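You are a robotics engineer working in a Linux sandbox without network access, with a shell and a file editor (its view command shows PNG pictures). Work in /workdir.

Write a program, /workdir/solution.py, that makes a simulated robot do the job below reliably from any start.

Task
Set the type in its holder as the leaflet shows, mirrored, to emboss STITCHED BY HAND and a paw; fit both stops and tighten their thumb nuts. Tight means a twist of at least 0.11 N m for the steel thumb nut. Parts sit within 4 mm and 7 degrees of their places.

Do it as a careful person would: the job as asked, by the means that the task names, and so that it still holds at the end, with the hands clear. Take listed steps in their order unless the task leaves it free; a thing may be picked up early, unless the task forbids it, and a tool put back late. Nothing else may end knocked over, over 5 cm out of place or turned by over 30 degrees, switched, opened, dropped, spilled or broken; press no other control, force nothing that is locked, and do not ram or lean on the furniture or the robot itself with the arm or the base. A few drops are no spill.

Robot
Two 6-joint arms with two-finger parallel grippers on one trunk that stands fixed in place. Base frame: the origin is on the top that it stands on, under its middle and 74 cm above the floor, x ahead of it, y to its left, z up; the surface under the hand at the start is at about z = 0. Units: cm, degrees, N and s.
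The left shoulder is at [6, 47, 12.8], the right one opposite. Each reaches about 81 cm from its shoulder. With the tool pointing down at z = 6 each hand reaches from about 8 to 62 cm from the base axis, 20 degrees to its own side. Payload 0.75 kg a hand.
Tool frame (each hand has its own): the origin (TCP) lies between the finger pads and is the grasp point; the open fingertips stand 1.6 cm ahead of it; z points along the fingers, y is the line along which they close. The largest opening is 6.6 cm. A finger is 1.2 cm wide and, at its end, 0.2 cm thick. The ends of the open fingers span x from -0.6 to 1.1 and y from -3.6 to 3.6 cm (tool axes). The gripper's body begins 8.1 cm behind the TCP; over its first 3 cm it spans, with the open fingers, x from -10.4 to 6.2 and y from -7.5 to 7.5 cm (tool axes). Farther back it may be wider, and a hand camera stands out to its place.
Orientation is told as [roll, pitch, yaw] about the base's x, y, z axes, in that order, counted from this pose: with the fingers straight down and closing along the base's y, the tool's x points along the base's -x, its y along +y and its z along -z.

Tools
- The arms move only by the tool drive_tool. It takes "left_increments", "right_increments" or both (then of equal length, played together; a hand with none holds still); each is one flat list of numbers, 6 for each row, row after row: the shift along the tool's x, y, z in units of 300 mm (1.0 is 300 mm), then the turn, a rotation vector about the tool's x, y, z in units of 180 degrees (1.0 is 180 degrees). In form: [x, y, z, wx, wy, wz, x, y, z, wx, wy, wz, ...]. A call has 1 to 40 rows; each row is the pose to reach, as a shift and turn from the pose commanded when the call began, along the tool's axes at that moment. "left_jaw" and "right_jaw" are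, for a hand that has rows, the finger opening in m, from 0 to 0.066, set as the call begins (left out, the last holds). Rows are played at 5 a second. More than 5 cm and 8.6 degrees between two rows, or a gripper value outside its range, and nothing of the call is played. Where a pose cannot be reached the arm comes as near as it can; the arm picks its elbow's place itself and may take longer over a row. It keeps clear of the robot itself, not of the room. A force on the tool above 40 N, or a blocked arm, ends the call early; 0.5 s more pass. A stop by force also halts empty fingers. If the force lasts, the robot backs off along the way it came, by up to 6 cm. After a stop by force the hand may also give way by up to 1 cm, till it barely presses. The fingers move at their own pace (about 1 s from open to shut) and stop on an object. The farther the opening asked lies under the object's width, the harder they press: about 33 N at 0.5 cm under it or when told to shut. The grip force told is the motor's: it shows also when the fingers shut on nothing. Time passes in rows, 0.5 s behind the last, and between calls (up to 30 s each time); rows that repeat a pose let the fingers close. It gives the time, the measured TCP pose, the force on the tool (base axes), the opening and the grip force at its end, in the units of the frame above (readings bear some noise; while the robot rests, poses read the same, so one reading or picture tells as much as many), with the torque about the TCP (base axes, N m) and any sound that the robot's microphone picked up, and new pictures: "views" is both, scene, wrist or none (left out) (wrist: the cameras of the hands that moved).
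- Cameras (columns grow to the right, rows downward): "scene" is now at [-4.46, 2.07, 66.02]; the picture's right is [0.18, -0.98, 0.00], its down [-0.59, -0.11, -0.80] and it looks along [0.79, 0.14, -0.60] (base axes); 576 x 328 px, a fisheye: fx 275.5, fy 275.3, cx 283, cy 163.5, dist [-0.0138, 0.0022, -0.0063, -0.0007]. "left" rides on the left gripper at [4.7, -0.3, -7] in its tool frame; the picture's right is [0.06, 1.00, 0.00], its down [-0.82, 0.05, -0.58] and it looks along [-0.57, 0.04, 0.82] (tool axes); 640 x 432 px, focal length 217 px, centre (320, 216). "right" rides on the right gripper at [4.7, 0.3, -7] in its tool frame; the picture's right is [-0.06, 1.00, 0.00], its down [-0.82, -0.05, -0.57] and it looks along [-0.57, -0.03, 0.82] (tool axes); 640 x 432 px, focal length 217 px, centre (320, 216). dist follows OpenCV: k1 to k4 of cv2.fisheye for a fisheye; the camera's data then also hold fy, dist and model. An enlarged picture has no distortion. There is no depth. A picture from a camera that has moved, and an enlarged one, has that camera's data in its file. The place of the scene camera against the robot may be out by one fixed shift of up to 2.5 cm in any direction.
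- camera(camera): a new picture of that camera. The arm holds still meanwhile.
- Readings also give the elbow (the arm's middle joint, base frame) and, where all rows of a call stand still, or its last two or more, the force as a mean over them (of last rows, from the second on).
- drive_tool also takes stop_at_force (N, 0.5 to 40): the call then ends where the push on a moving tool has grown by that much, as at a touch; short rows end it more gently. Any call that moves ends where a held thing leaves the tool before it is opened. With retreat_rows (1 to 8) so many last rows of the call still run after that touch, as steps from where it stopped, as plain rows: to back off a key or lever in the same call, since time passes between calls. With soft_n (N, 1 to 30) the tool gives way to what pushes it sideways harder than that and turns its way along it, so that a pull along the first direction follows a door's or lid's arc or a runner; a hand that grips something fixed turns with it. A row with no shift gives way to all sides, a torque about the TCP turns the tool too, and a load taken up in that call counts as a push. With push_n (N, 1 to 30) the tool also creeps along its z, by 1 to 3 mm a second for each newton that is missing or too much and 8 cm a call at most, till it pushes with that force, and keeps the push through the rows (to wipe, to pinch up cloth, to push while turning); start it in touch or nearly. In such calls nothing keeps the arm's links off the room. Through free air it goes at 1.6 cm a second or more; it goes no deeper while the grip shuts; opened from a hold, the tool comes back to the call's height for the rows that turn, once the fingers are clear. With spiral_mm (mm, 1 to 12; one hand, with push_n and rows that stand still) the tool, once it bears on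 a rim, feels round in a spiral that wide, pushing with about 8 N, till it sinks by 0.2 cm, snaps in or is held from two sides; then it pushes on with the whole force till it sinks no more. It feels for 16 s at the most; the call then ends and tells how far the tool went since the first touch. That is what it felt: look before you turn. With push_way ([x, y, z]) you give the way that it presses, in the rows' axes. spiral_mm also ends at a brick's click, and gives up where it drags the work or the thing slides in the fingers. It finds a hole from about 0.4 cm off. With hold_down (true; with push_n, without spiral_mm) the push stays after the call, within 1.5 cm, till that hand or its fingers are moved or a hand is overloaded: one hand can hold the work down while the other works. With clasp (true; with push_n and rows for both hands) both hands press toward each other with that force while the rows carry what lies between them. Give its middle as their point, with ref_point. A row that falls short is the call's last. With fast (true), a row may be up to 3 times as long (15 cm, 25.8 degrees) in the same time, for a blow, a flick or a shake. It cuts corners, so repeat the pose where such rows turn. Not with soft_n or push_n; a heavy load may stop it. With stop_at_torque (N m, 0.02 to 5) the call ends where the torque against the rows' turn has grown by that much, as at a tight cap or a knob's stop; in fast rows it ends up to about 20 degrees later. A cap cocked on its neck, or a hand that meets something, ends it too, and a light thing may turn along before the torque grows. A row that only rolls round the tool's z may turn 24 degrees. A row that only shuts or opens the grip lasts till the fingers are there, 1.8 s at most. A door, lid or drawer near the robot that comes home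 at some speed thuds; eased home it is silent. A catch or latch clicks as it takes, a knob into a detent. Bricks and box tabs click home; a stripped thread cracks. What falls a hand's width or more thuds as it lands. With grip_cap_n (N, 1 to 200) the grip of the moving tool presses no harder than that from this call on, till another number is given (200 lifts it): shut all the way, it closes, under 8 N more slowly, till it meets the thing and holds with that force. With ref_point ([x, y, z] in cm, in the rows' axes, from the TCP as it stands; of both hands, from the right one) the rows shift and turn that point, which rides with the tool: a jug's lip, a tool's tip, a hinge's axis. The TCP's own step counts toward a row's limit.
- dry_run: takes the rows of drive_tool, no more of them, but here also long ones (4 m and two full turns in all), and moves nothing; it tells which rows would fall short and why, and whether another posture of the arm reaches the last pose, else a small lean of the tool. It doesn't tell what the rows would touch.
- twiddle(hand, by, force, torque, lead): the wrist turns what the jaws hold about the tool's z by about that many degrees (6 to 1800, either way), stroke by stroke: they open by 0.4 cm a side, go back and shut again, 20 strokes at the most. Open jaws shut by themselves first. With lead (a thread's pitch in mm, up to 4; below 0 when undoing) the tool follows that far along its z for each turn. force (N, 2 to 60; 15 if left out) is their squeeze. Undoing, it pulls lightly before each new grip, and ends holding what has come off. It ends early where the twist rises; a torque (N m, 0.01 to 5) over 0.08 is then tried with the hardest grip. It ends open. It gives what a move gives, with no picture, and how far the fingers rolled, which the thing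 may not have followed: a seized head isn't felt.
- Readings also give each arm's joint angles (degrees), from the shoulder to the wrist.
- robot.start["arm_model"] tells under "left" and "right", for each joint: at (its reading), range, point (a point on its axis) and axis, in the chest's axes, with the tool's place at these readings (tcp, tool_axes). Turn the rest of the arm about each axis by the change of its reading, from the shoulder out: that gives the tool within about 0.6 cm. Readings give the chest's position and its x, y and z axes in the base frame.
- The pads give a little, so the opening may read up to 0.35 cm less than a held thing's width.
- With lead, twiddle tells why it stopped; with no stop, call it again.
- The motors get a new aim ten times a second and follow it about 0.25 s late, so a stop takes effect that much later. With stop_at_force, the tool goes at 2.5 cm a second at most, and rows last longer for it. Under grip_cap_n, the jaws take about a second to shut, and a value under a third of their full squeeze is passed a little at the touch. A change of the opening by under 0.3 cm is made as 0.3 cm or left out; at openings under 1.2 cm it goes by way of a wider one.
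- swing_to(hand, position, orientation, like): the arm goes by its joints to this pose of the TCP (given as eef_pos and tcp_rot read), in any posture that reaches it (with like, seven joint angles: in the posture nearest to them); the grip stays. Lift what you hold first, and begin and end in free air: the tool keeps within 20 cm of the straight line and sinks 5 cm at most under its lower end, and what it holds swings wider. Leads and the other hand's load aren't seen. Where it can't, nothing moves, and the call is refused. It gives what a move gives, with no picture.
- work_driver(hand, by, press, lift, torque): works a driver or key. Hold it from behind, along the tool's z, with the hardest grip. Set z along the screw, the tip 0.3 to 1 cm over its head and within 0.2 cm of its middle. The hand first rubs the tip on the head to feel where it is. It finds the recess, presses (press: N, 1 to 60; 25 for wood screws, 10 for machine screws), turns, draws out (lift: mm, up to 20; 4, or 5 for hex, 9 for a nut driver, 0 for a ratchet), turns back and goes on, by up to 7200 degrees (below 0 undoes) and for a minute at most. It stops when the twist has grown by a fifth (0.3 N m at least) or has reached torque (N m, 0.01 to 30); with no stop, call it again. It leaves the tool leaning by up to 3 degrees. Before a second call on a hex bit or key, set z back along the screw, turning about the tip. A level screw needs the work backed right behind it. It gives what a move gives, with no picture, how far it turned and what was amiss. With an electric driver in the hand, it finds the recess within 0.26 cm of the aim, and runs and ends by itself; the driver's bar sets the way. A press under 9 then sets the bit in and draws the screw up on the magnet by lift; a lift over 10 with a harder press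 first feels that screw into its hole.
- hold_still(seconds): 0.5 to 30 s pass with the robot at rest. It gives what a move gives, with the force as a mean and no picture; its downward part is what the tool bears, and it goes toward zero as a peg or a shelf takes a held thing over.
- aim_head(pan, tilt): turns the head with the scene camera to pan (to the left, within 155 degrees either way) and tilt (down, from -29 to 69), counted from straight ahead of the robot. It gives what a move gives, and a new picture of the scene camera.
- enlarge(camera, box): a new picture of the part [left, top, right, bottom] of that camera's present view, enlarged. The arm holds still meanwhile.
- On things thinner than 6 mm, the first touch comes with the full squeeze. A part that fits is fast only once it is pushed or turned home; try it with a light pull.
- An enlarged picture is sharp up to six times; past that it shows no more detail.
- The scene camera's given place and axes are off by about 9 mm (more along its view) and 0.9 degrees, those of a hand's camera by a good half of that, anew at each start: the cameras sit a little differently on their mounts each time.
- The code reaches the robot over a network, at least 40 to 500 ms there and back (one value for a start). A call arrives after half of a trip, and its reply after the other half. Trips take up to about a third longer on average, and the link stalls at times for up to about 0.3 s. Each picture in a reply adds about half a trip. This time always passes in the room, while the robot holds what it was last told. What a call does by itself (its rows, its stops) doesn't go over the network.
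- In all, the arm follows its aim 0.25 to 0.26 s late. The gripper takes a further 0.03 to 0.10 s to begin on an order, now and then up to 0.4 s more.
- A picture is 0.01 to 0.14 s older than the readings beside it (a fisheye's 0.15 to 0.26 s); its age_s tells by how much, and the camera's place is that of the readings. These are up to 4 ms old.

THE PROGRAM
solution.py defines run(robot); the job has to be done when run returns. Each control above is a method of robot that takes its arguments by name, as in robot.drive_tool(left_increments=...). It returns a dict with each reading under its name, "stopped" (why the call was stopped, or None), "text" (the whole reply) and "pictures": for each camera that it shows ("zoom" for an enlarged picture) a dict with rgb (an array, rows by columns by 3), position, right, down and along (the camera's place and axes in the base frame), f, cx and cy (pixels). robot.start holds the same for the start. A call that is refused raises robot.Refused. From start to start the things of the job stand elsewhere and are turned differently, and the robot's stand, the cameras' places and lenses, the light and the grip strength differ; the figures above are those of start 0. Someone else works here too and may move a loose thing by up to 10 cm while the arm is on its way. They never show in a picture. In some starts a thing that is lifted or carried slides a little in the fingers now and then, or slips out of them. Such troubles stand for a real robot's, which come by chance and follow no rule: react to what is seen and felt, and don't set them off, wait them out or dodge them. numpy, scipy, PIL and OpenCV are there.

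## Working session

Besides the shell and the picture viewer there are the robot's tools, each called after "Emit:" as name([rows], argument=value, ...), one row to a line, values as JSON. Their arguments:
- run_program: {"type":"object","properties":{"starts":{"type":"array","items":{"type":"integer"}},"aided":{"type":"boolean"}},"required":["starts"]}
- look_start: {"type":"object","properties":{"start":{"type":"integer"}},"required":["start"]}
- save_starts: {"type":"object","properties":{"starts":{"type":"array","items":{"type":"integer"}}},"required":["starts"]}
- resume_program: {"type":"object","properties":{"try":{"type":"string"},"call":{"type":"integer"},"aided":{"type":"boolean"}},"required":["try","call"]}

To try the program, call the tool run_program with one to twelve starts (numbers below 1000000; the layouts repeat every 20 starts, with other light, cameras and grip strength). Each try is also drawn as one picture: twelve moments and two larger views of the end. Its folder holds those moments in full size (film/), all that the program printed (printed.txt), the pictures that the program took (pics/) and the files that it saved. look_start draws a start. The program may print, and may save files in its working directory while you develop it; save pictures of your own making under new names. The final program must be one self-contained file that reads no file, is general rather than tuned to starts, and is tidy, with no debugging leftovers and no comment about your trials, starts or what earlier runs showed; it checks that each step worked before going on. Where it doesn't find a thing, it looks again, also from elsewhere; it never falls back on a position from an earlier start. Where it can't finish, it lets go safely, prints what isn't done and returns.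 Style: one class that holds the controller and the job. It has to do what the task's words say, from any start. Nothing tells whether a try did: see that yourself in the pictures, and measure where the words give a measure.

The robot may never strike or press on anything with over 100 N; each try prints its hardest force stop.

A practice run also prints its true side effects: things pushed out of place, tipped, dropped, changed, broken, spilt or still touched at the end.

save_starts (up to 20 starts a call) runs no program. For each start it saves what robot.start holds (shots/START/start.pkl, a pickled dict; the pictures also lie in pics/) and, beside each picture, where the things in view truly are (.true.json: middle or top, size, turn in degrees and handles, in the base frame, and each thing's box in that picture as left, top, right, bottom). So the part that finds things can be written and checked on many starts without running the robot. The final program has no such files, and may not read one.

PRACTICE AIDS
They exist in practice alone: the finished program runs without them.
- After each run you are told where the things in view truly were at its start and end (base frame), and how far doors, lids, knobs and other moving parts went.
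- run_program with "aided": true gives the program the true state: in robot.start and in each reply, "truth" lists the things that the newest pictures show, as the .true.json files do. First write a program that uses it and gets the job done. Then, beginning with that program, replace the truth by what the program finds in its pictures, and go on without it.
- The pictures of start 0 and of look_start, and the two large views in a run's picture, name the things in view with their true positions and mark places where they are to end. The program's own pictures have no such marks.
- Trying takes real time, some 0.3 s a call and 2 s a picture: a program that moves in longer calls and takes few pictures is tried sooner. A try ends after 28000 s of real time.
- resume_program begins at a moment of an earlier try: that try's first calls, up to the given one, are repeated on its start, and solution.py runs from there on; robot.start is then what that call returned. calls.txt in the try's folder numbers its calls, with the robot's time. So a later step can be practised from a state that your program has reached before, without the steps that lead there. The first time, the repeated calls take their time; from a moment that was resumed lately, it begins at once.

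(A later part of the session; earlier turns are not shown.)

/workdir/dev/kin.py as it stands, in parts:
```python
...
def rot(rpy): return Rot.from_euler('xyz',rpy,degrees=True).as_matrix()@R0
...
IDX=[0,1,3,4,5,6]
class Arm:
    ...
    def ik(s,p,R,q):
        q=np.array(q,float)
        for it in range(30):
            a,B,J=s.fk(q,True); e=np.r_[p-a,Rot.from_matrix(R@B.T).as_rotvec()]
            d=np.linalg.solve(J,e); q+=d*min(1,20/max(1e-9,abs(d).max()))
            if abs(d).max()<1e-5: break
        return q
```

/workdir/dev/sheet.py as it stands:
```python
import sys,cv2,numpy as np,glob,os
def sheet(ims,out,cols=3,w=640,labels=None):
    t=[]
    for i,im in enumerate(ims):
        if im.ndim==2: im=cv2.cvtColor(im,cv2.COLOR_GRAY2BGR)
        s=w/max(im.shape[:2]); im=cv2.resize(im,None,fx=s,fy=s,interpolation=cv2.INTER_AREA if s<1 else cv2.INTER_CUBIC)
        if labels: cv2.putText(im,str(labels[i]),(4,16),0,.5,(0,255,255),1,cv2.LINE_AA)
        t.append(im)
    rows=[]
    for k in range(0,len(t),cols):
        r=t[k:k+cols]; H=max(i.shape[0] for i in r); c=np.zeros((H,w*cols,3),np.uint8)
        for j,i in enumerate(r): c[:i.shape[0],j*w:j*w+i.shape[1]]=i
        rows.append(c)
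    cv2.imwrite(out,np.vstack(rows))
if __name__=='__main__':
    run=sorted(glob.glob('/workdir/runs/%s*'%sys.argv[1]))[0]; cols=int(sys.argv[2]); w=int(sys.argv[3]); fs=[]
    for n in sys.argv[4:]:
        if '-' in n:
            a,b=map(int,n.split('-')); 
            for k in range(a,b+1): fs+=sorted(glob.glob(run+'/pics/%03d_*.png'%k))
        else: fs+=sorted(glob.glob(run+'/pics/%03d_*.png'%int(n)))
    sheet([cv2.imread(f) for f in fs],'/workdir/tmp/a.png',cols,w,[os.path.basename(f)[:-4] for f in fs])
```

View /workdir/tmp/a.png

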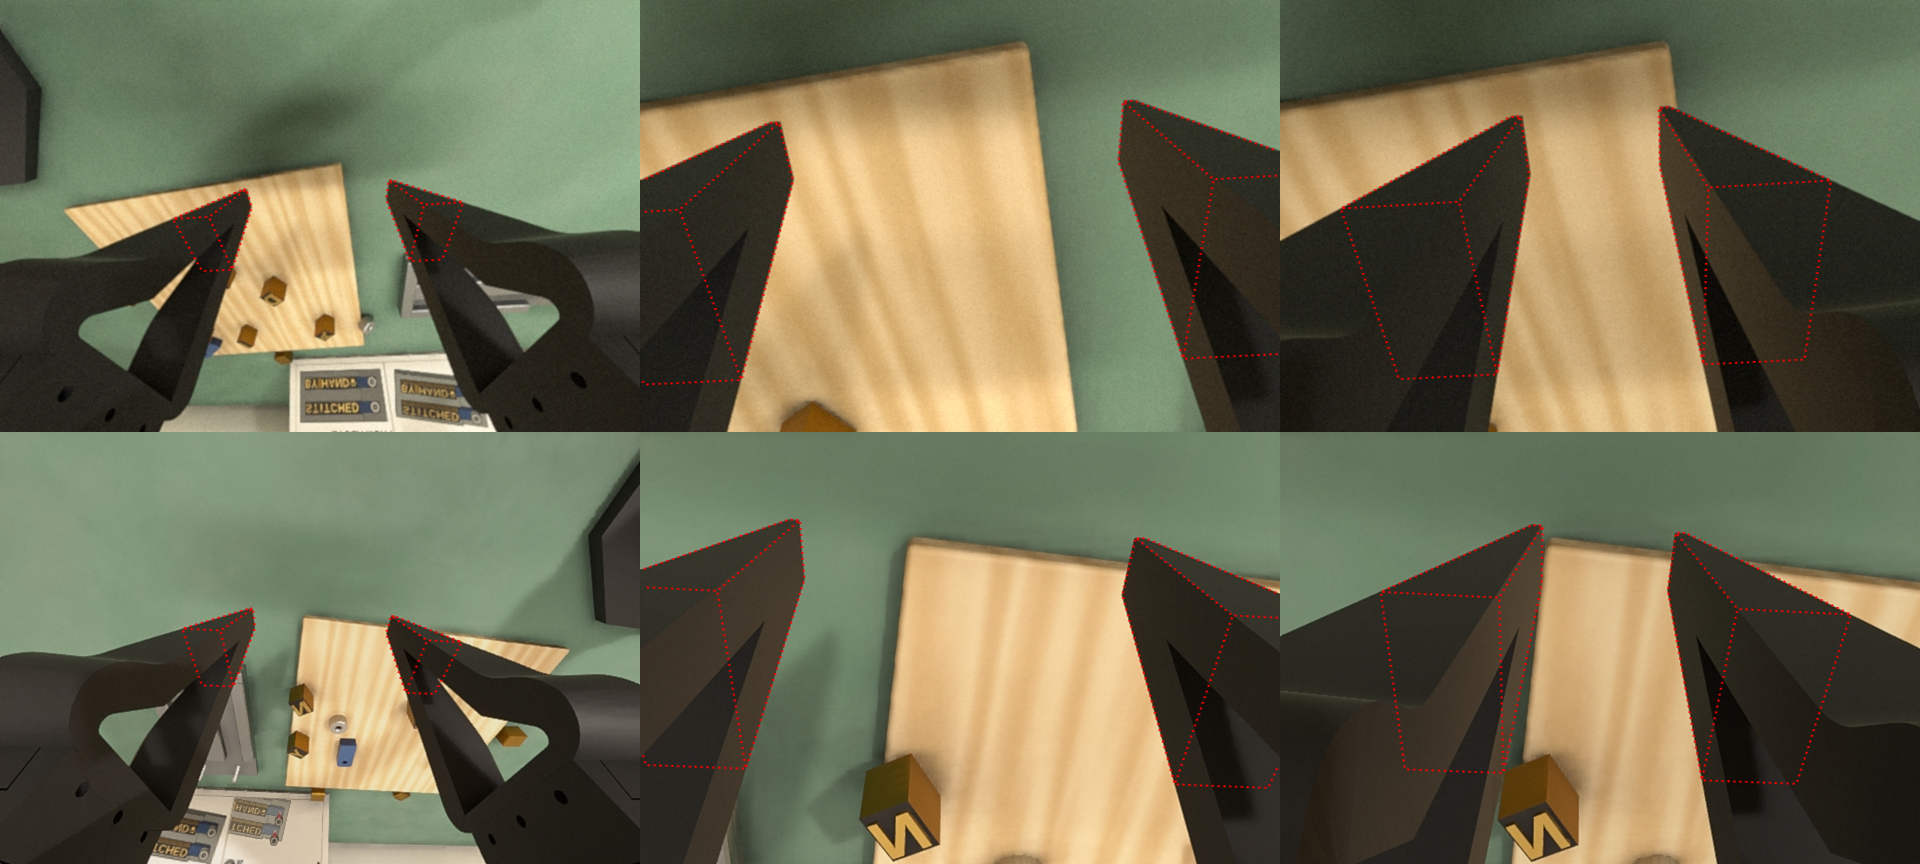

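View /workdir/start0/pics/000_scene.png

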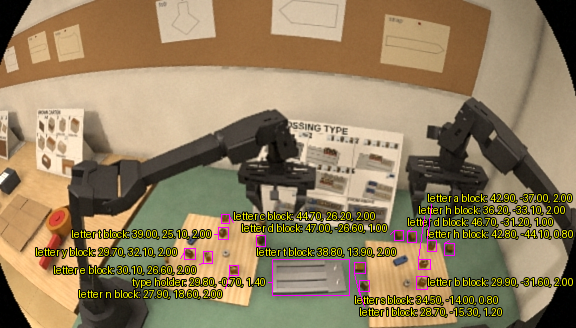

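```bash
cd /workdir; cat > dev/sh2.py <<'E'
import sys,pickle; sys.path.insert(0,'/workdir/dev')
from sheet import sheet
L=[l for l in pickle.load(open(sys.argv[1]+'/log.pkl','rb')) if l['pic'] is not None]
idx=[int(a) for a in sys.argv[4:]] or range(len(L))
for i in idx: print(i,L[i]['tag'],L[i]['pic']['rgb'].shape,round(L[i]['pic']['f']))
sheet([L[i]['pic']['rgb'][...,::-1].copy() for i in idx],'/workdir/tmp/a.png',int(sys.argv[2]),int(sys.argv[3]),list(idx))
E
python3 dev/sh2.py runs/008_start4 6 330
```

```text
0 ('letter s block', [27.3, -29.7, 2.0], -82.0, 0, 'right', 0) (432, 640, 3) 836
1 ('letter h block', [37.7, -36.4, 2.0], -79.0, 0, 'right', 0) (432, 640, 3) 836
2 ('letter h block', [37.7, -36.4, 2.0], -79.0, 0, 'right', 1) (432, 640, 3) 836
3 ('letter h block', [37.7, -36.4, 2.0], -79.0, 0, 'right', 2) (432, 640, 3) 836
4 ('letter b block', [47.0, -27.9, 0.7], 168.0, 90, 'right', 0) (432, 640, 3) 836
5 ('letter b block', [47.0, -27.9, 0.7], 168.0, 90, 'right', 1) (432, 640, 3) 836
6 ('letter b block', [47.0, -27.9, 0.7], 168.0, 90, 'right', 2) (432, 640, 3) 836
7 ('letter h block', [29.0, -41.0, 2.0], -14.0, 0, 'right', 0) (432, 640, 3) 836
8 ('letter h block', [29.0, -41.0, 2.0], -14.0, 0, 'right', 1) (432, 640, 3) 836
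9 ('letter h block', [29.0, -41.0, 2.0], -14.0, 0, 'right', 2) (432, 640, 3) 836
10 ('stop', [42.4, -37.7, 1.3], 135, 0, 'right', 0) (432, 640, 3) 836
11 ('stop', [42.4, -37.7, 1.3], 135, 0, 'right', 1) (432, 640, 3) 836
12 ('stop', [42.4, -37.7, 1.3], 135, 0, 'right', 2) (432, 640, 3) 836
13 ('space block', [43.8, 17.1, 1.7], -32.0, 0, 'left', 0) (432, 640, 3) 836
14 ('space block', [43.8, 17.1, 1.7], -32.0, 0, 'left', 1) (432, 640, 3) 836
15 ('space block', [43.8, 17.1, 1.7], -32.0, 0, 'left', 2) (432, 640, 3) 836
16 ('letter n block', [30.4, 13.0, 2.0], 109.0, 0, 'left', 0) (432, 640, 3) 836
17 ('letter n block', [30.4, 13.0, 2.0], 109.0, 0, 'left', 1) (432, 640, 3) 836
18 ('letter n block', [30.4, 13.0, 2.0], 109.0, 0, 'left', 2) (432, 640, 3) 836
19 ('stop', [30.6, 18.7, 1.3], -59, 0, 'left', 0) (432, 640, 3) 836
20 ('stop', [30.6, 18.7, 1.3], -59, 0, 'left', 1) (432, 640, 3) 836
21 ('stop', [30.6, 18.7, 1.3], -59, 0, 'left', 2) (432, 640, 3) 836
22 ('nut', [39.6, 18.1, 1.4], 0, 0, 'left', 0) (432, 640, 3) 836
23 ('nut', [39.6, 18.1, 1.4], 0, 0, 'left', 1) (432, 640, 3) 836
24 ('nut', [39.6, 18.1, 1.4], 0, 0, 'left', 2) (432, 640, 3) 836
25 ('paw block', [47, 26.4, 0.8], 110, 90, 'left', 0) (432, 640, 3) 836
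26 ('paw block', [47, 26.4, 0.8], 110, 90, 'left', 1) (432, 640, 3) 836
27 ('paw block', [47, 26.4, 0.8], 110, 90, 'left', 2) (432, 640, 3) 836
```

View /workdir/tmp/a.png

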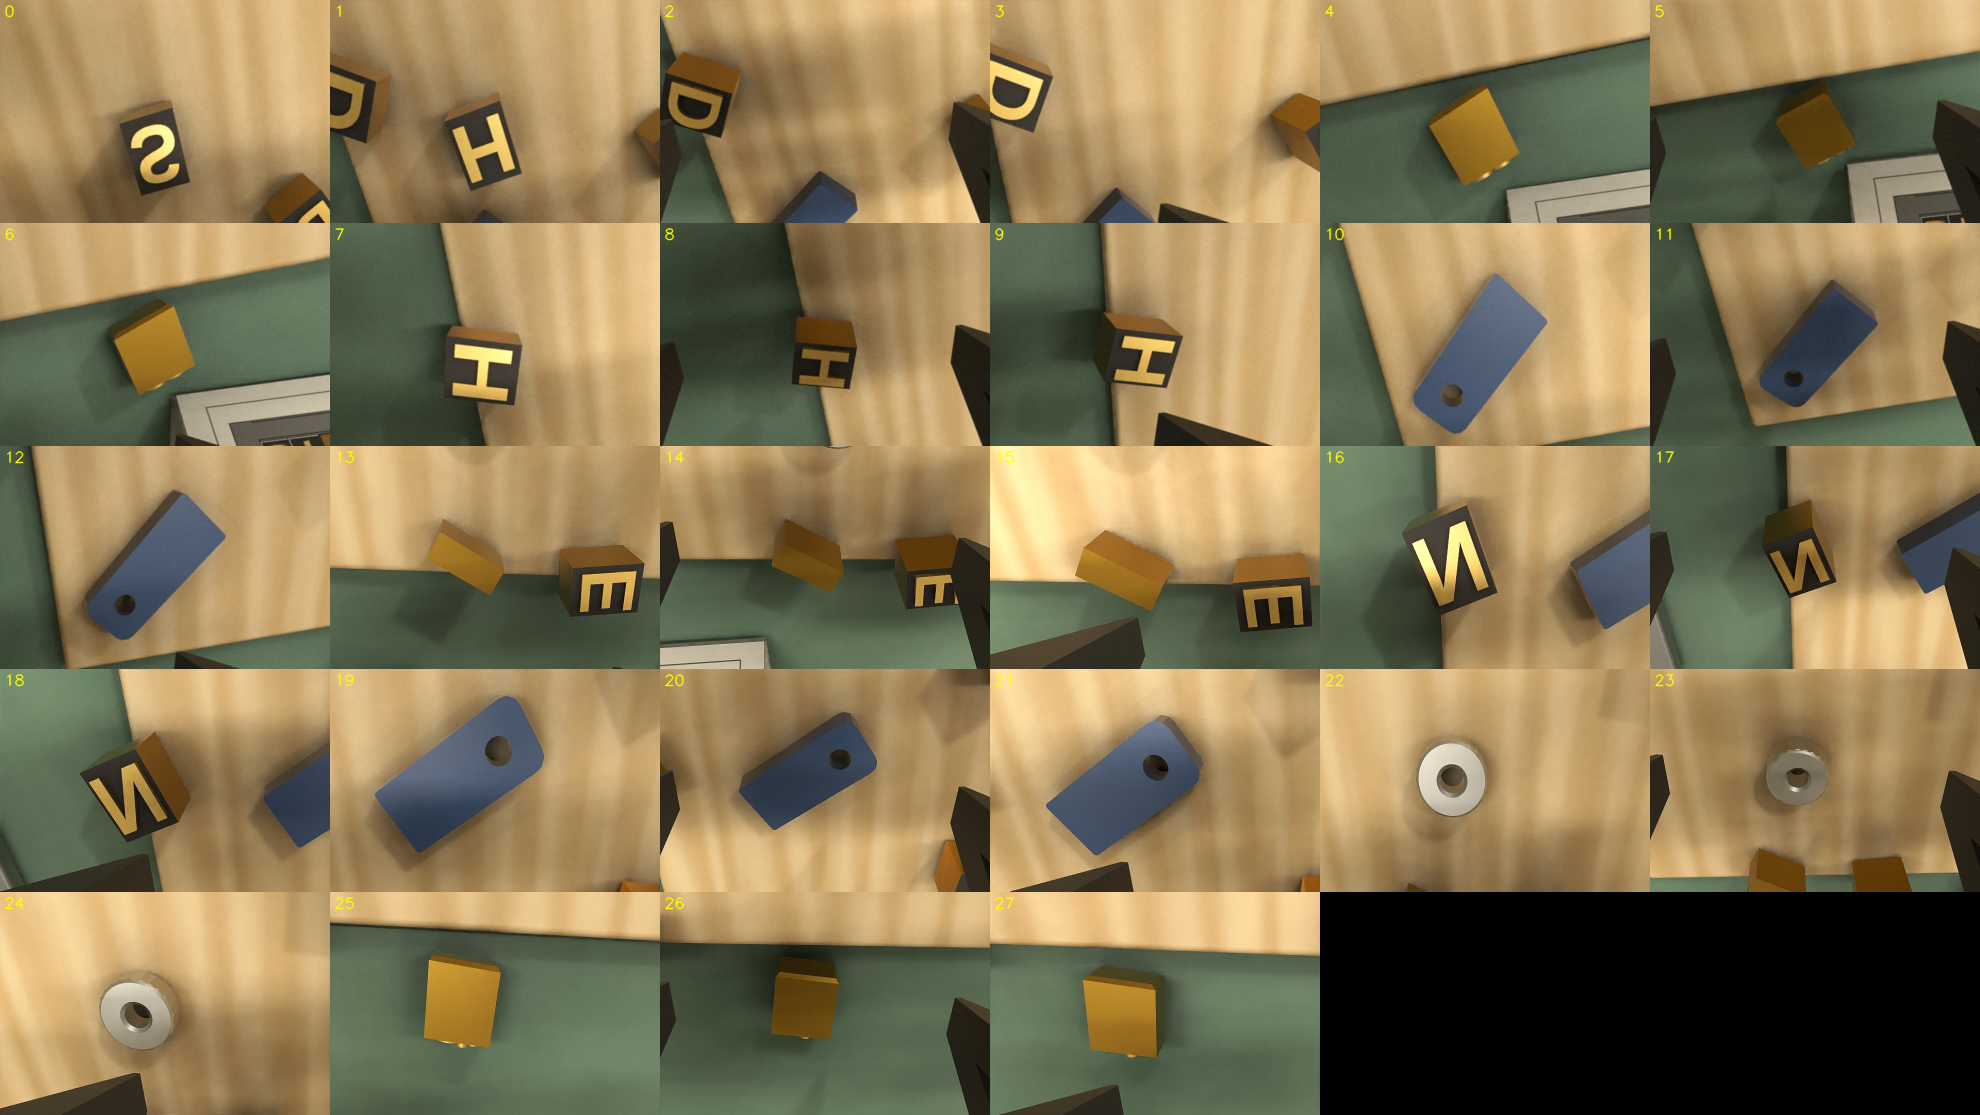

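```bash
cd /workdir; cat > dev/band.py <<'E'
import sys,pickle; sys.path.insert(0,'dev')
from kin import *
np.set_printoptions(precision=2,suppress=True,linewidth=200)
for s in (4,2):
    L=pickle.load(open(f'runs/008_start{s}/log.pkl','rb')); M=pickle.load(open(f'runs/008_start{s}/arm.pkl','rb'))
    if s==4: print(M['left']); print(M['right']['range'])
    for h in ('right','left'):
        A=Arm(M[h]); B=[l for l in L if l['pic'] is None and l['tag'][0]==h]
        for k in range(0,len(B),4):
            E=[]
            for l in B[k:k+4]:
                st=l['state']; q=A.ik(np.array(st[h+'_eef_pos']),rot(st[h+'_tcp_rot']),np.array(st[h+'_joint angles'])[IDX]); qc=A.ik(*l['cmd'][h],q); E.append(q-qc)
            E=np.array(E); sg=np.array([1,-1,1,1,1,1])
            a=(E[0]+E[3])/2; b=(E[1]+E[2])/2
            print(s,h[0],np.round(qc[1:5]),'r %.0f'%np.linalg.norm(l['cmd'][h][0][:2]-A.pt[1][:2]),'mid',(a+b)/2,'half',(b-a)/2*sg,'rep',E[3]-E[0])
E
python3 dev/band.py
```

```text
{'at': [52.45, 19.92, 0.0, 65.91, 0.0, 94.88, 52.38], 'range': [[-175.0, 175.0], [-104.0, 70.0], [0.0, 0.0], [2.0, 178.0], [-175.0, 175.0], [-105.0, 126.0], [-175.0, 175.0]], 'point': [[6.0, 47.0, -4.8], [6.0, 47.0, 0.0], [6.0, 47.0, 0.0], [15.64, 34.46, 26.18], [27.8, 18.64, 27.63], [33.88, 10.73, 28.36], [33.8, 10.84, 17.89]], 'axis': [[0.0, 0.0, -1.0], [0.7928, 0.6094, 0.0], [0.0, 0.0, 0.0], [0.7928, 0.6094, 0.0], [-0.6078, 0.7907, -0.0727], [0.7928, 0.6094, 0.0], [0.0076, -0.0098, 0.9999]], 'slides': [False, False, False, False, False, False, False], 'tcp': [33.73, 10.93, 8.39], 'tool_axes': [[-1.0, 0.0005, 0.0068], [0.0005, 1.0, 0.0098], [-0.0068, 0.0098, -0.9999]]}
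[[-175.0, 175.0], [-104.0, 70.0], [0.0, 0.0], [2.0, 178.0], [-175.0, 175.0], [-105.0, 126.0], [-175.0, 175.0]]
4 r [ -1. 113.   0.  69.] r 33 mid [ 0.12  0.73  0.54 -0.08 -0.19  0.18] half [0.08 0.81 0.37 0.12 0.15 0.1 ] rep [-0.28  0.08  0.1   0.19 -0.09 -0.28]
4 r [-20. 131.   0.  68.] r 23 mid [-0.03  0.47  0.5  -0.12 -0.1  -0.08] half [0.04 0.72 0.41 0.25 0.21 0.08] rep [ 0.1  -0.16  0.02  0.03  0.34 -0.06]
4 r [-16. 129.   0.  68.] r 25 mid [-0.01  0.72  0.31 -0.04 -0.01 -0.02] half [0.12 0.71 0.38 0.14 0.21 0.1 ] rep [ 0.    0.44 -0.16  0.03  0.01 -0.09]
4 r [12. 95.  0. 73.] r 41 mid [ 0.04  1.27  0.37 -0.07 -0.12  0.08] half [0.09 0.88 0.25 0.15 0.2  0.06] rep [ 0.05  0.21 -0.23  0.2   0.19 -0.04]
4 r [23. 78.  0. 78.] r 47 mid [-0.05  1.29  0.69  0.03 -0.26 -0.08] half [0.02 1.1  0.39 0.2  0.21 0.14] rep [-0.22  0.21 -0.12 -0.13  0.29 -0.06]
4 r [18. 86.  0. 76.] r 44 mid [ 0.01  1.24  0.44 -0.09 -0.02 -0.04] half [0.12 1.03 0.33 0.24 0.3  0.32] rep [ 0.34 -0.02  0.18 -0.12 -0.23  0.43]
4 r [28. 71.  0. 81.] r 49 mid [-0.09  1.45  0.26  0.07  0.13 -0.13] half [0.15 1.12 0.32 0.15 0.34 0.24] rep [-0.03  0.27 -0.1   0.17  0.05  0.21]
4 r [ 55.  21.   0. 104.] r 57 mid [ 0.03  1.48  0.83 -0.11 -0.24 -0.03] half [0.11 1.17 0.12 0.25 0.17 0.31] rep [ 0.12 -0.23  0.56  0.01 -0.5   0.26]
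4 r [ 0. 85.  0. 94.] r 36 mid [-0.05  1.16  0.11 -0.05  0.11 -0.03] half [0.14 0.89 0.37 0.13 0.31 0.22] rep [-0.16  0.44 -0.3   0.12  0.24 -0.28]
4 l [ -1. 113.   0.  69.] r 33 mid [-0.13  0.77  0.55  0.   -0.06 -0.01] half [0.17 0.89 0.33 0.19 0.49 0.11] rep [ 0.05  0.17 -0.27 -0.24  0.18  0.12]
4 l [-20. 131.   0.  68.] r 23 mid [-0.24  0.76  0.24 -0.01 -0.02 -0.3 ] half [0.1  0.51 0.32 0.3  0.33 0.1 ] rep [ 0.01  0.   -0.25  0.03  0.3  -0.25]
4 l [-16. 129.   0.  68.] r 25 mid [-0.01  0.54  0.4  -0.02  0.13  0.02] half [0.12 0.7  0.42 0.13 0.32 0.1 ] rep [-0.18 -0.08 -0.11  0.01  0.07 -0.17]
4 l [12. 95.  0. 73.] r 41 mid [-0.08  1.14  0.42 -0.03 -0.14 -0.06] half [0.12 0.97 0.33 0.13 0.4  0.09] rep [ 0.06  0.16 -0.26  0.15  0.39 -0.01]
4 l [23. 78.  0. 78.] r 47 mid [-0.06  1.24  0.59  0.01 -0.03  0.03] half [0.08 1.1  0.47 0.17 0.22 0.13] rep [-0.1   0.01 -0.13 -0.12 -0.06  0.06]
4 l [18. 86.  0. 76.] r 44 mid [ 0.06  1.43  0.09 -0.11  0.12  0.04] half [0.15 1.07 0.45 0.11 0.26 0.15] rep [ 0.15 -0.51  0.53 -0.21 -0.12  0.35]
4 l [28. 71.  0. 81.] r 49 mid [-0.05  1.5   0.45  0.09 -0.15 -0.07] half [0.15 1.1  0.4  0.29 0.28 0.19] rep [ 0.02 -0.21  0.08  0.19 -0.16 -0.24]
4 l [ 55.  21.   0. 104.] r 57 mid [-0.02  1.83 -0.2   0.06  0.16  0.01] half [ 0.08  0.73 -0.45  0.23  0.39  0.09] rep [-0.1   1.22 -3.51 -0.17  2.04  0.11]
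4 l [ 0. 85.  0. 94.] r 36 mid [ 0.07  1.12  0.29 -0.1   0.06 -0.03] half [0.12 0.98 0.57 0.18 0.18 0.14] rep [ 0.11  0.13 -0.15 -0.09  0.05  0.47]
2 r [ -1. 113.   0.  69.] r 33 mid [-0.12  1.01  0.31 -0.03 -0.07 -0.19] half [0.2  0.88 0.38 0.11 0.24 0.17] rep [-0.28  0.49 -0.34  0.35  0.18 -0.25]
2 r [-20. 131.   0.  68.] r 23 mid [-0.07  0.65  0.47 -0.06 -0.2  -0.06] half [0.08 0.56 0.33 0.15 0.19 0.03] rep [ 0.12  0.03 -0.08  0.03  0.26 -0.04]
2 r [-16. 129.   0.  68.] r 25 mid [-0.13  0.8   0.15  0.01  0.25 -0.14] half [0.23 0.75 0.36 0.1  0.31 0.29] rep [ 0.17  0.12 -0.04 -0.03  0.34  0.19]
2 r [12. 95.  0. 73.] r 41 mid [ 0.01  1.4   0.07 -0.07  0.13  0.07] half [0.08 1.09 0.5  0.23 0.17 0.05] rep [ 0.05  0.33 -0.24 -0.02  0.03  0.22]
2 r [23. 78.  0. 78.] r 47 mid [-0.09  1.4   0.27  0.05  0.07  0.02] half [0.11 1.22 0.35 0.25 0.36 0.17] rep [ 0.08 -0.31  0.2   0.09 -0.29 -0.19]
2 r [18. 86.  0. 76.] r 44 mid [-0.08  1.3   0.33  0.04  0.01 -0.15] half [0.17 1.2  0.47 0.12 0.24 0.18] rep [ 0.04  0.03  0.    0.   -0.12 -0.02]
2 r [28. 71.  0. 81.] r 49 mid [-0.05  1.4   0.5   0.02  0.02 -0.09] half [0.11 1.34 0.62 0.26 0.14 0.08] rep [-0.06  0.14 -0.09 -0.03  0.02 -0.17]
2 r [ 55.  21.   0. 104.] r 57 mid [ 0.03  1.69  0.48 -0.13 -0.07 -0.09] half [ 0.13  0.94 -0.41  0.17  0.28  0.1 ] rep [ 0.12  2.63 -5.35 -0.11  2.96 -0.14]
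2 r [ 0. 85.  0. 94.] r 36 mid [ 0.06  0.93  0.35 -0.11  0.01  0.04] half [0.11 1.05 0.57 0.17 0.21 0.04] rep [-0.2   0.08  0.07 -0.1   0.19 -0.14]
2 l [ -1. 113.   0.  69.] r 33 mid [-0.13  0.95  0.29  0.06 -0.01 -0.18] half [0.15 0.89 0.46 0.18 0.2  0.09] rep [-0.13  0.07  0.25  0.02 -0.38 -0.27]
2 l [-20. 131.   0.  68.] r 23 mid [-0.08  0.71  0.22  0.1   0.03 -0.11] half [0.18 0.76 0.33 0.19 0.38 0.09] rep [-0.01 -0.1   0.02 -0.21 -0.06  0.21]
2 l [-16. 129.   0.  68.] r 25 mid [ 0.01  0.57  0.49  0.02 -0.1  -0.03] half [0.08 0.74 0.38 0.2  0.33 0.03] rep [ 0.04  0.35 -0.26 -0.1   0.14 -0.01]
2 l [12. 95.  0. 73.] r 41 mid [-0.    1.14  0.24  0.07  0.17 -0.01] half [0.18 1.1  0.43 0.19 0.27 0.23] rep [ 0.01  0.55 -0.46 -0.18  0.29 -0.38]
2 l [23. 78.  0. 78.] r 47 mid [-0.05  1.35  0.32  0.15  0.03 -0.06] half [0.19 1.08 0.32 0.07 0.35 0.18] rep [ 0.15  0.28 -0.28 -0.03  0.02  0.28]
2 l [18. 86.  0. 76.] r 44 mid [ 0.01  1.43  0.18 -0.07  0.08  0.07] half [0.2  1.1  0.27 0.29 0.38 0.1 ] rep [-0.03 -0.05  0.3   0.19 -0.09 -0.23]
2 l [28. 71.  0. 81.] r 49 mid [-0.07  1.61  0.12  0.03  0.17 -0.11] half [0.13 1.25 0.33 0.19 0.4  0.06] rep [ 0.01 -0.   -0.06 -0.02  0.54  0.19]
2 l [ 55.  21.   0. 104.] r 57 mid [-0.08  2.32 -1.39 -0.05  0.96 -0.08] half [ 0.14  1.05  0.22  0.24 -0.02  0.08] rep [-0.1   0.75 -1.98  0.16  0.93 -0.17]
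2 l [ 0. 85.  0. 94.] r 36 mid [-0.03  1.2   0.1  -0.08  0.19 -0.01] half [0.1  0.91 0.37 0.33 0.26 0.1 ] rep [ 0.12 -0.   -0.04  0.02  0.08 -0.2 ]
```

```bash
cd /workdir; cat > dev/band2.py <<'E'
import sys,pickle; sys.path.insert(0,'dev')
from kin import *
np.set_printoptions(precision=2,suppress=True,linewidth=200)
s=4
L=pickle.load(open(f'runs/008_start{s}/log.pkl','rb')); M=pickle.load(open(f'runs/008_start{s}/arm.pkl','rb'))
for h in ('right',):
    A=Arm(M[h]); B=[l for l in L if l['pic'] is None and l['tag'][0]==h]
    for l in B[:28]:
        st=l['state']; qj=np.array(st[h+'_joint angles'])[IDX]; q=A.ik(np.array(st[h+'_eef_pos']),rot(st[h+'_tcp_rot']),qj); qc=A.ik(*l['cmd'][h],q)
        print(l['tag'][2],st['clock'],'q-qj',q-qj,'q-qc',q-qc,'dp',np.array(st[h+'_eef_pos'])-l['cmd'][h][0],'F',st[h+'_force'])
E
python3 dev/band2.py; grep -n "drive_tool" runs/008_start4/calls.txt | sed -n 30,34p | cut -c1-400; cat runs/006_start4/solution.py
```

```text
1 28.8 q-qj [-0.05 -0.03  0.08  0.05 -0.1  -0.07] q-qc [ 0.18  1.5   0.13 -0.29 -0.3   0.22] dp [ 0.    0.01 -0.89] F [1.6, 8.1, -0.7]
0 30.0 q-qj [ 0.    0.03  0.02 -0.05  0.02 -0.  ] q-qc [ 0.13 -0.04  0.77  0.11  0.02  0.19] dp [-0.22 -0.38 -0.35] F [-2.6, -7.2, -0.6]
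-1 31.2 q-qj [-0.04  0.04 -0.    0.   -0.03 -0.01] q-qc [ 0.28 -0.13  1.05 -0.04 -0.12  0.38] dp [-0.31 -0.45 -0.43] F [-3.2, -6.9, -0.7]
0 32.4 q-qj [-0.03 -0.04  0.08  0.04  0.01 -0.05] q-qc [-0.1   1.59  0.23 -0.1  -0.38 -0.07] dp [ 0.08 -0.05 -1.03] F [3.2, 8.8, -1.6]
1 35.4 q-qj [-0.    0.02  0.01  0.05 -0.02  0.03] q-qc [-0.12  1.28  0.08 -0.38 -0.48 -0.12] dp [ 0.19 -0.04 -0.52] F [6.6, 5.8, -1.6]
0 36.6 q-qj [ 0.02  0.01  0.07  0.03 -0.08  0.02] q-qc [-0.1  -0.23  0.94  0.1   0.07 -0.04] dp [-0.36 -0.39 -0.36] F [-4.4, -3.6, -1.2]
-1 37.8 q-qj [ 0.02  0.08  0.01 -0.01  0.01 -0.01] q-qc [ 0.11 -0.26  0.88  0.16  0.16  0.04] dp [-0.44 -0.31 -0.32] F [-5.9, -4.5, -0.7]
0 39.0 q-qj [-0.   -0.05  0.03  0.08  0.01 -0.03] q-qc [-0.01  1.11  0.1  -0.35 -0.14 -0.18] dp [ 0.07 -0.1  -0.5 ] F [5.4, 4.8, -0.4]
1 41.8 q-qj [ 0.01 -0.06  0.09  0.02 -0.08  0.01] q-qc [-0.13  1.21  0.   -0.19 -0.22 -0.08] dp [ 0.09 -0.1  -0.49] F [8.0, 2.3, -0.8]
0 43.0 q-qj [-0.   -0.03 -0.03  0.05  0.   -0.01] q-qc [ 0.15 -0.16  0.79  0.14  0.17  0.  ] dp [-0.5  -0.03 -0.31] F [-6.4, -1.5, -2.0]
-1 44.2 q-qj [ 0.02  0.01  0.08  0.08 -0.03 -0.14] q-qc [0.08 0.18 0.6  0.07 0.23 0.17] dp [-0.42 -0.05 -0.38] F [-7.5, -0.9, -1.2]
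0 45.4 q-qj [ 0.01 -0.02  0.03 -0.05  0.03  0.02] q-qc [-0.13  1.65 -0.15 -0.16 -0.21 -0.17] dp [ 0.15 -0.07 -0.65] F [9.3, 1.4, -1.0]
1 48.2 q-qj [ 0.02 -0.07  0.11 -0.01 -0.03 -0.02] q-qc [-0.07  2.04  0.24 -0.32 -0.42  0.04] dp [ 0.05 -0.15 -1.51] F [10.3, 2.6, -1.2]
0 49.4 q-qj [-0.03  0.02  0.07 -0.02 -0.04 -0.03] q-qc [0.08 0.43 0.59 0.17 0.18 0.13] dp [-0.39  0.   -0.6 ] F [-10.1, -1.4, -0.1]
-1 50.6 q-qj [-0.02 -0.07  0.02 -0.   -0.04 -0.  ] q-qc [ 0.18  0.35  0.65 -0.01 -0.02  0.15] dp [-0.36  0.04 -0.58] F [-6.7, -0.6, -0.7]
0 51.8 q-qj [-0.03  0.03  0.07 -0.01 -0.04  0.04] q-qc [-0.02  2.24  0.   -0.12 -0.22  0.  ] dp [ 0.03 -0.05 -1.6 ] F [10.2, 1.3, -1.8]
1 55.0 q-qj [-0.01 -0.09  0.07  0.03 -0.13  0.  ] q-qc [ 0.04  2.28  0.36 -0.1  -0.62 -0.2 ] dp [ 0.02  0.01 -1.98] F [8.8, 7.8, -0.1]
0 56.2 q-qj [ 0.03 -0.1   0.06 -0.02 -0.05  0.01] q-qc [0.07 0.17 1.05 0.26 0.06 0.21] dp [-0.47 -0.24 -0.67] F [-7.7, -6.6, -1.5]
-1 57.4 q-qj [ 0.03 -0.05  0.03 -0.07 -0.08  0.01] q-qc [-0.13  0.22  1.12  0.2  -0.17 -0.09] dp [-0.33 -0.34 -0.76] F [-7.7, -6.5, -0.6]
0 58.6 q-qj [-0.03  0.02  0.05 -0.   -0.04 -0.06] q-qc [-0.18  2.49  0.24 -0.23 -0.33 -0.26] dp [ 0.1  -0.22 -2.15] F [9.9, 8.4, -0.8]
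1 61.2 q-qj [ 0.04  0.01 -0.   -0.03  0.01 -0.01] q-qc [-0.28  2.27  0.02 -0.27 -0.2  -0.57] dp [ 0.27 -0.13 -1.69] F [6.3, 10.5, -0.6]
0 62.4 q-qj [ 0.04 -0.03 -0.04 -0.1   0.06  0.08] q-qc [ 0.22  0.14  0.89 -0.04  0.14  0.32] dp [-0.39 -0.32 -0.55] F [-7.0, -7.8, -0.2]
-1 63.6 q-qj [-0.02  0.02  0.02  0.07  0.04 -0.01] q-qc [0.06 0.28 0.65 0.33 0.42 0.23] dp [-0.4  -0.3  -0.56] F [-6.1, -8.1, -0.4]
0 64.8 q-qj [-0.02 -0.01  0.18  0.05 -0.12  0.01] q-qc [ 0.06  2.25  0.2  -0.38 -0.43 -0.15] dp [ 0.06 -0.06 -1.84] F [6.5, 9.6, -2.0]
1 67.5 q-qj [-0.02  0.02 -0.07 -0.03  0.05 -0.02] q-qc [-0.22  2.43 -0.   -0.17 -0.24 -0.47] dp [ 0.25 -0.   -2.01] F [3.6, 12.9, -0.3]
0 68.7 q-qj [ 0.03  0.04 -0.01 -0.05 -0.    0.04] q-qc [0.03 0.35 0.45 0.21 0.61 0.09] dp [-0.21 -0.37 -0.53] F [-2.9, -11.2, -1.1]
-1 69.9 q-qj [ 0.    0.1  -0.06  0.07  0.11 -0.03] q-qc [0.1  0.31 0.7  0.23 0.33 0.12] dp [-0.29 -0.36 -0.64] F [-4.6, -11.4, -0.7]
0 71.1 q-qj [-0.05 -0.01 -0.07  0.04 -0.   -0.02] q-qc [-0.25  2.7  -0.11  0.   -0.19 -0.26] dp [ 0.21 -0.04 -2.26] F [4.1, 13.8, -1.4]
45:45 48.2 s drive_tool
46:46 49.4 s drive_tool
47:47 50.6 s drive_tool
48:48 51.8 s drive_tool
49:49 53.8 s drive_tool
import sys; sys.path.insert(0,'/workdir/dev')
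from ex import *
def run(robot):
    e=Ex(robot); t0=time.time()
    pickle.dump(robot.start['arm_model'],open('arm.pkl','wb'))
    for h,o,sg in (('right','left',1),('left','right',-1)):
        e.swing(o,[25,35*sg,25],[0,0,0])
        e.swing(h,[32,-4*sg,14],[0,0,0]); e.note(h+' swing')
        e.go(h,[32,-2,9],[0,0,-90],jaw=6.6); e.zoom(h+' base',h,[160,10,480,226])
        for k in range(4):
            e.last=robot.hold_still(seconds=2); e.note(h+' hold')
        P=np.array([32,-2,9.])
        for ax in range(3):
            for d in [.2]*6+[-.2]*12+[.2]*6:
                P[ax]+=d; e.go(h,P.copy(),hold=0); e.zoom(h+' step%d'%ax,h,[160,10,480,226])
        for ax in range(3):
            o=np.array([0,0,-90.])
            for d in [1]*3+[-1]*6+[1]*3:
                o[ax]+=d; e.go(h,P.copy(),o.copy(),hold=0); e.zoom(h+' turn%d'%ax,h,[160,10,480,226])
        rng=np.random.default_rng(1)
        for k in range(14):
            y=[-90,-45,0,45,90,45,0,-45,-90,-60,-30,0,30,60][k]
            e.go(h,[32+rng.uniform(-4,2),-2-sg*rng.uniform(-2,6),rng.uniform(8,15)],[0,0,y]); e.shot(h+' pose',h)
        e.go(h,[32,-4*sg,16],[0,0,0])
    print(time.time()-t0)
    e.save()
```

```bash
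cd /workdir; cat > dev/band3.py <<'E'
import sys,pickle; sys.path.insert(0,'dev')
from kin import *
import cv2
np.set_printoptions(precision=2,suppress=True,linewidth=200)
O=pickle.load(open('tmp/pnp6.pkl','rb'))
im=np.full((1080,1900,3),255,np.uint8)
for k,h in enumerate(('right','left')):
    D=[o for o in O if o['h']==h and 'pose' not in o['tag']]
    q=np.array([o['q'] for o in D]); qc=np.array([o['qc'] for o in D])
    for j in range(6):
        y0=90+180*j; x0=20+k*950
        for v,col,sc in ((q[:,j]-qc[:,j]-(1.5 if j==1 else 0),(0,0,255),60 if j==1 else 150),(qc[:,j]-qc[0,j],(255,0,0),25)):
            cv2.polylines(im,[np.c_[x0+np.arange(len(v))*8,y0-v*sc].astype(np.int32)],False,col,1,cv2.LINE_AA)
        cv2.line(im,(x0,y0),(x0+900,y0),(0,0,0))
cv2.imwrite('tmp/a.png',im)
E
python3 dev/band3.py
```

```text
(no output)
```

View /workdir/tmp/a.png

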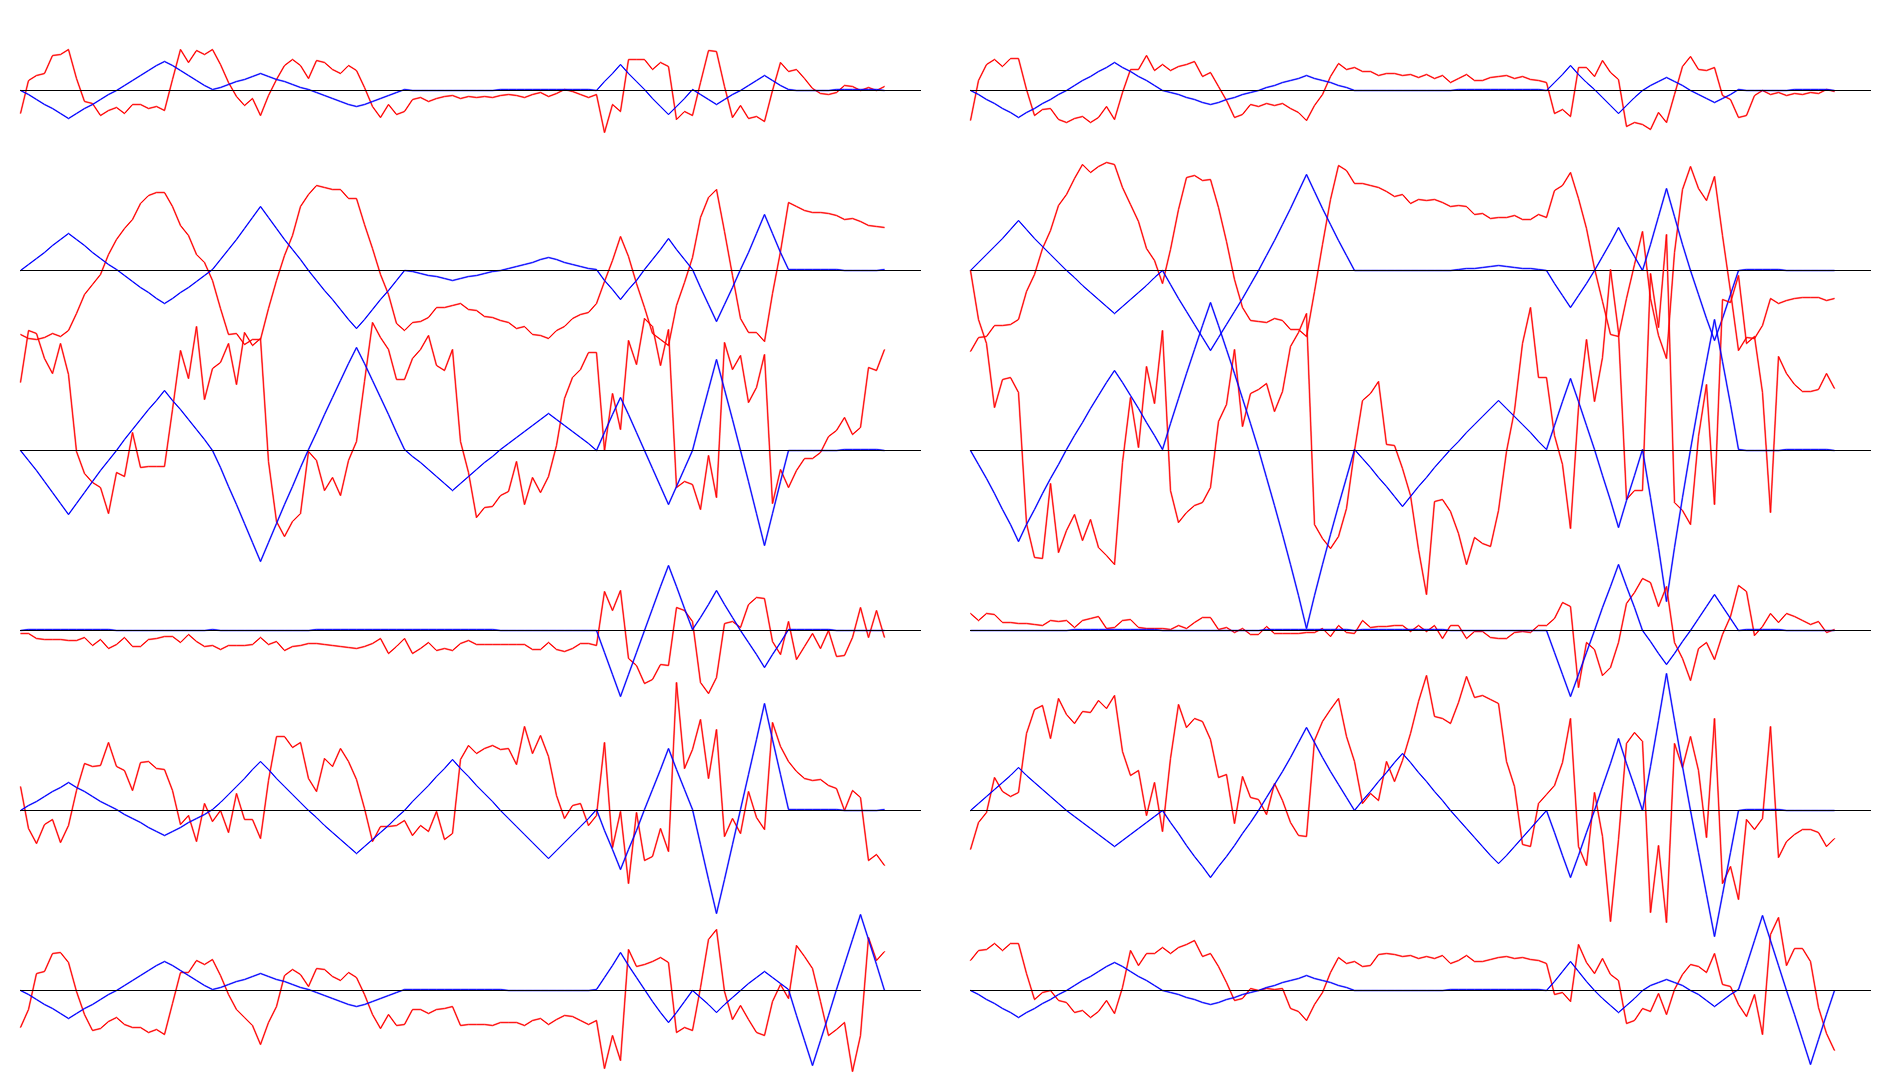

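```bash
cd /workdir; ls runs/003_start4/pics | head -40; python3 - <<'E'
import sys,cv2,glob; sys.path.insert(0,'dev')
from sheet import sheet
sheet([cv2.imread(f'shots/{s}/pics/000_scene.png') for s in (1,2,3,5,9,10,16,18,19)],'tmp/a.png',3,640,(1,2,3,5,9,10,16,18,19))
E
```

```text
000_left.json
000_left.png
000_right.json
000_right.png
000_scene.json
000_scene.png
003_scene.json
003_scene.png
004_zoom.json
004_zoom.png
005_zoom.json
005_zoom.png
006_zoom.json
006_zoom.png
007_zoom.json
007_zoom.png
008_zoom.json
008_zoom.png
009_zoom.json
009_zoom.png
```

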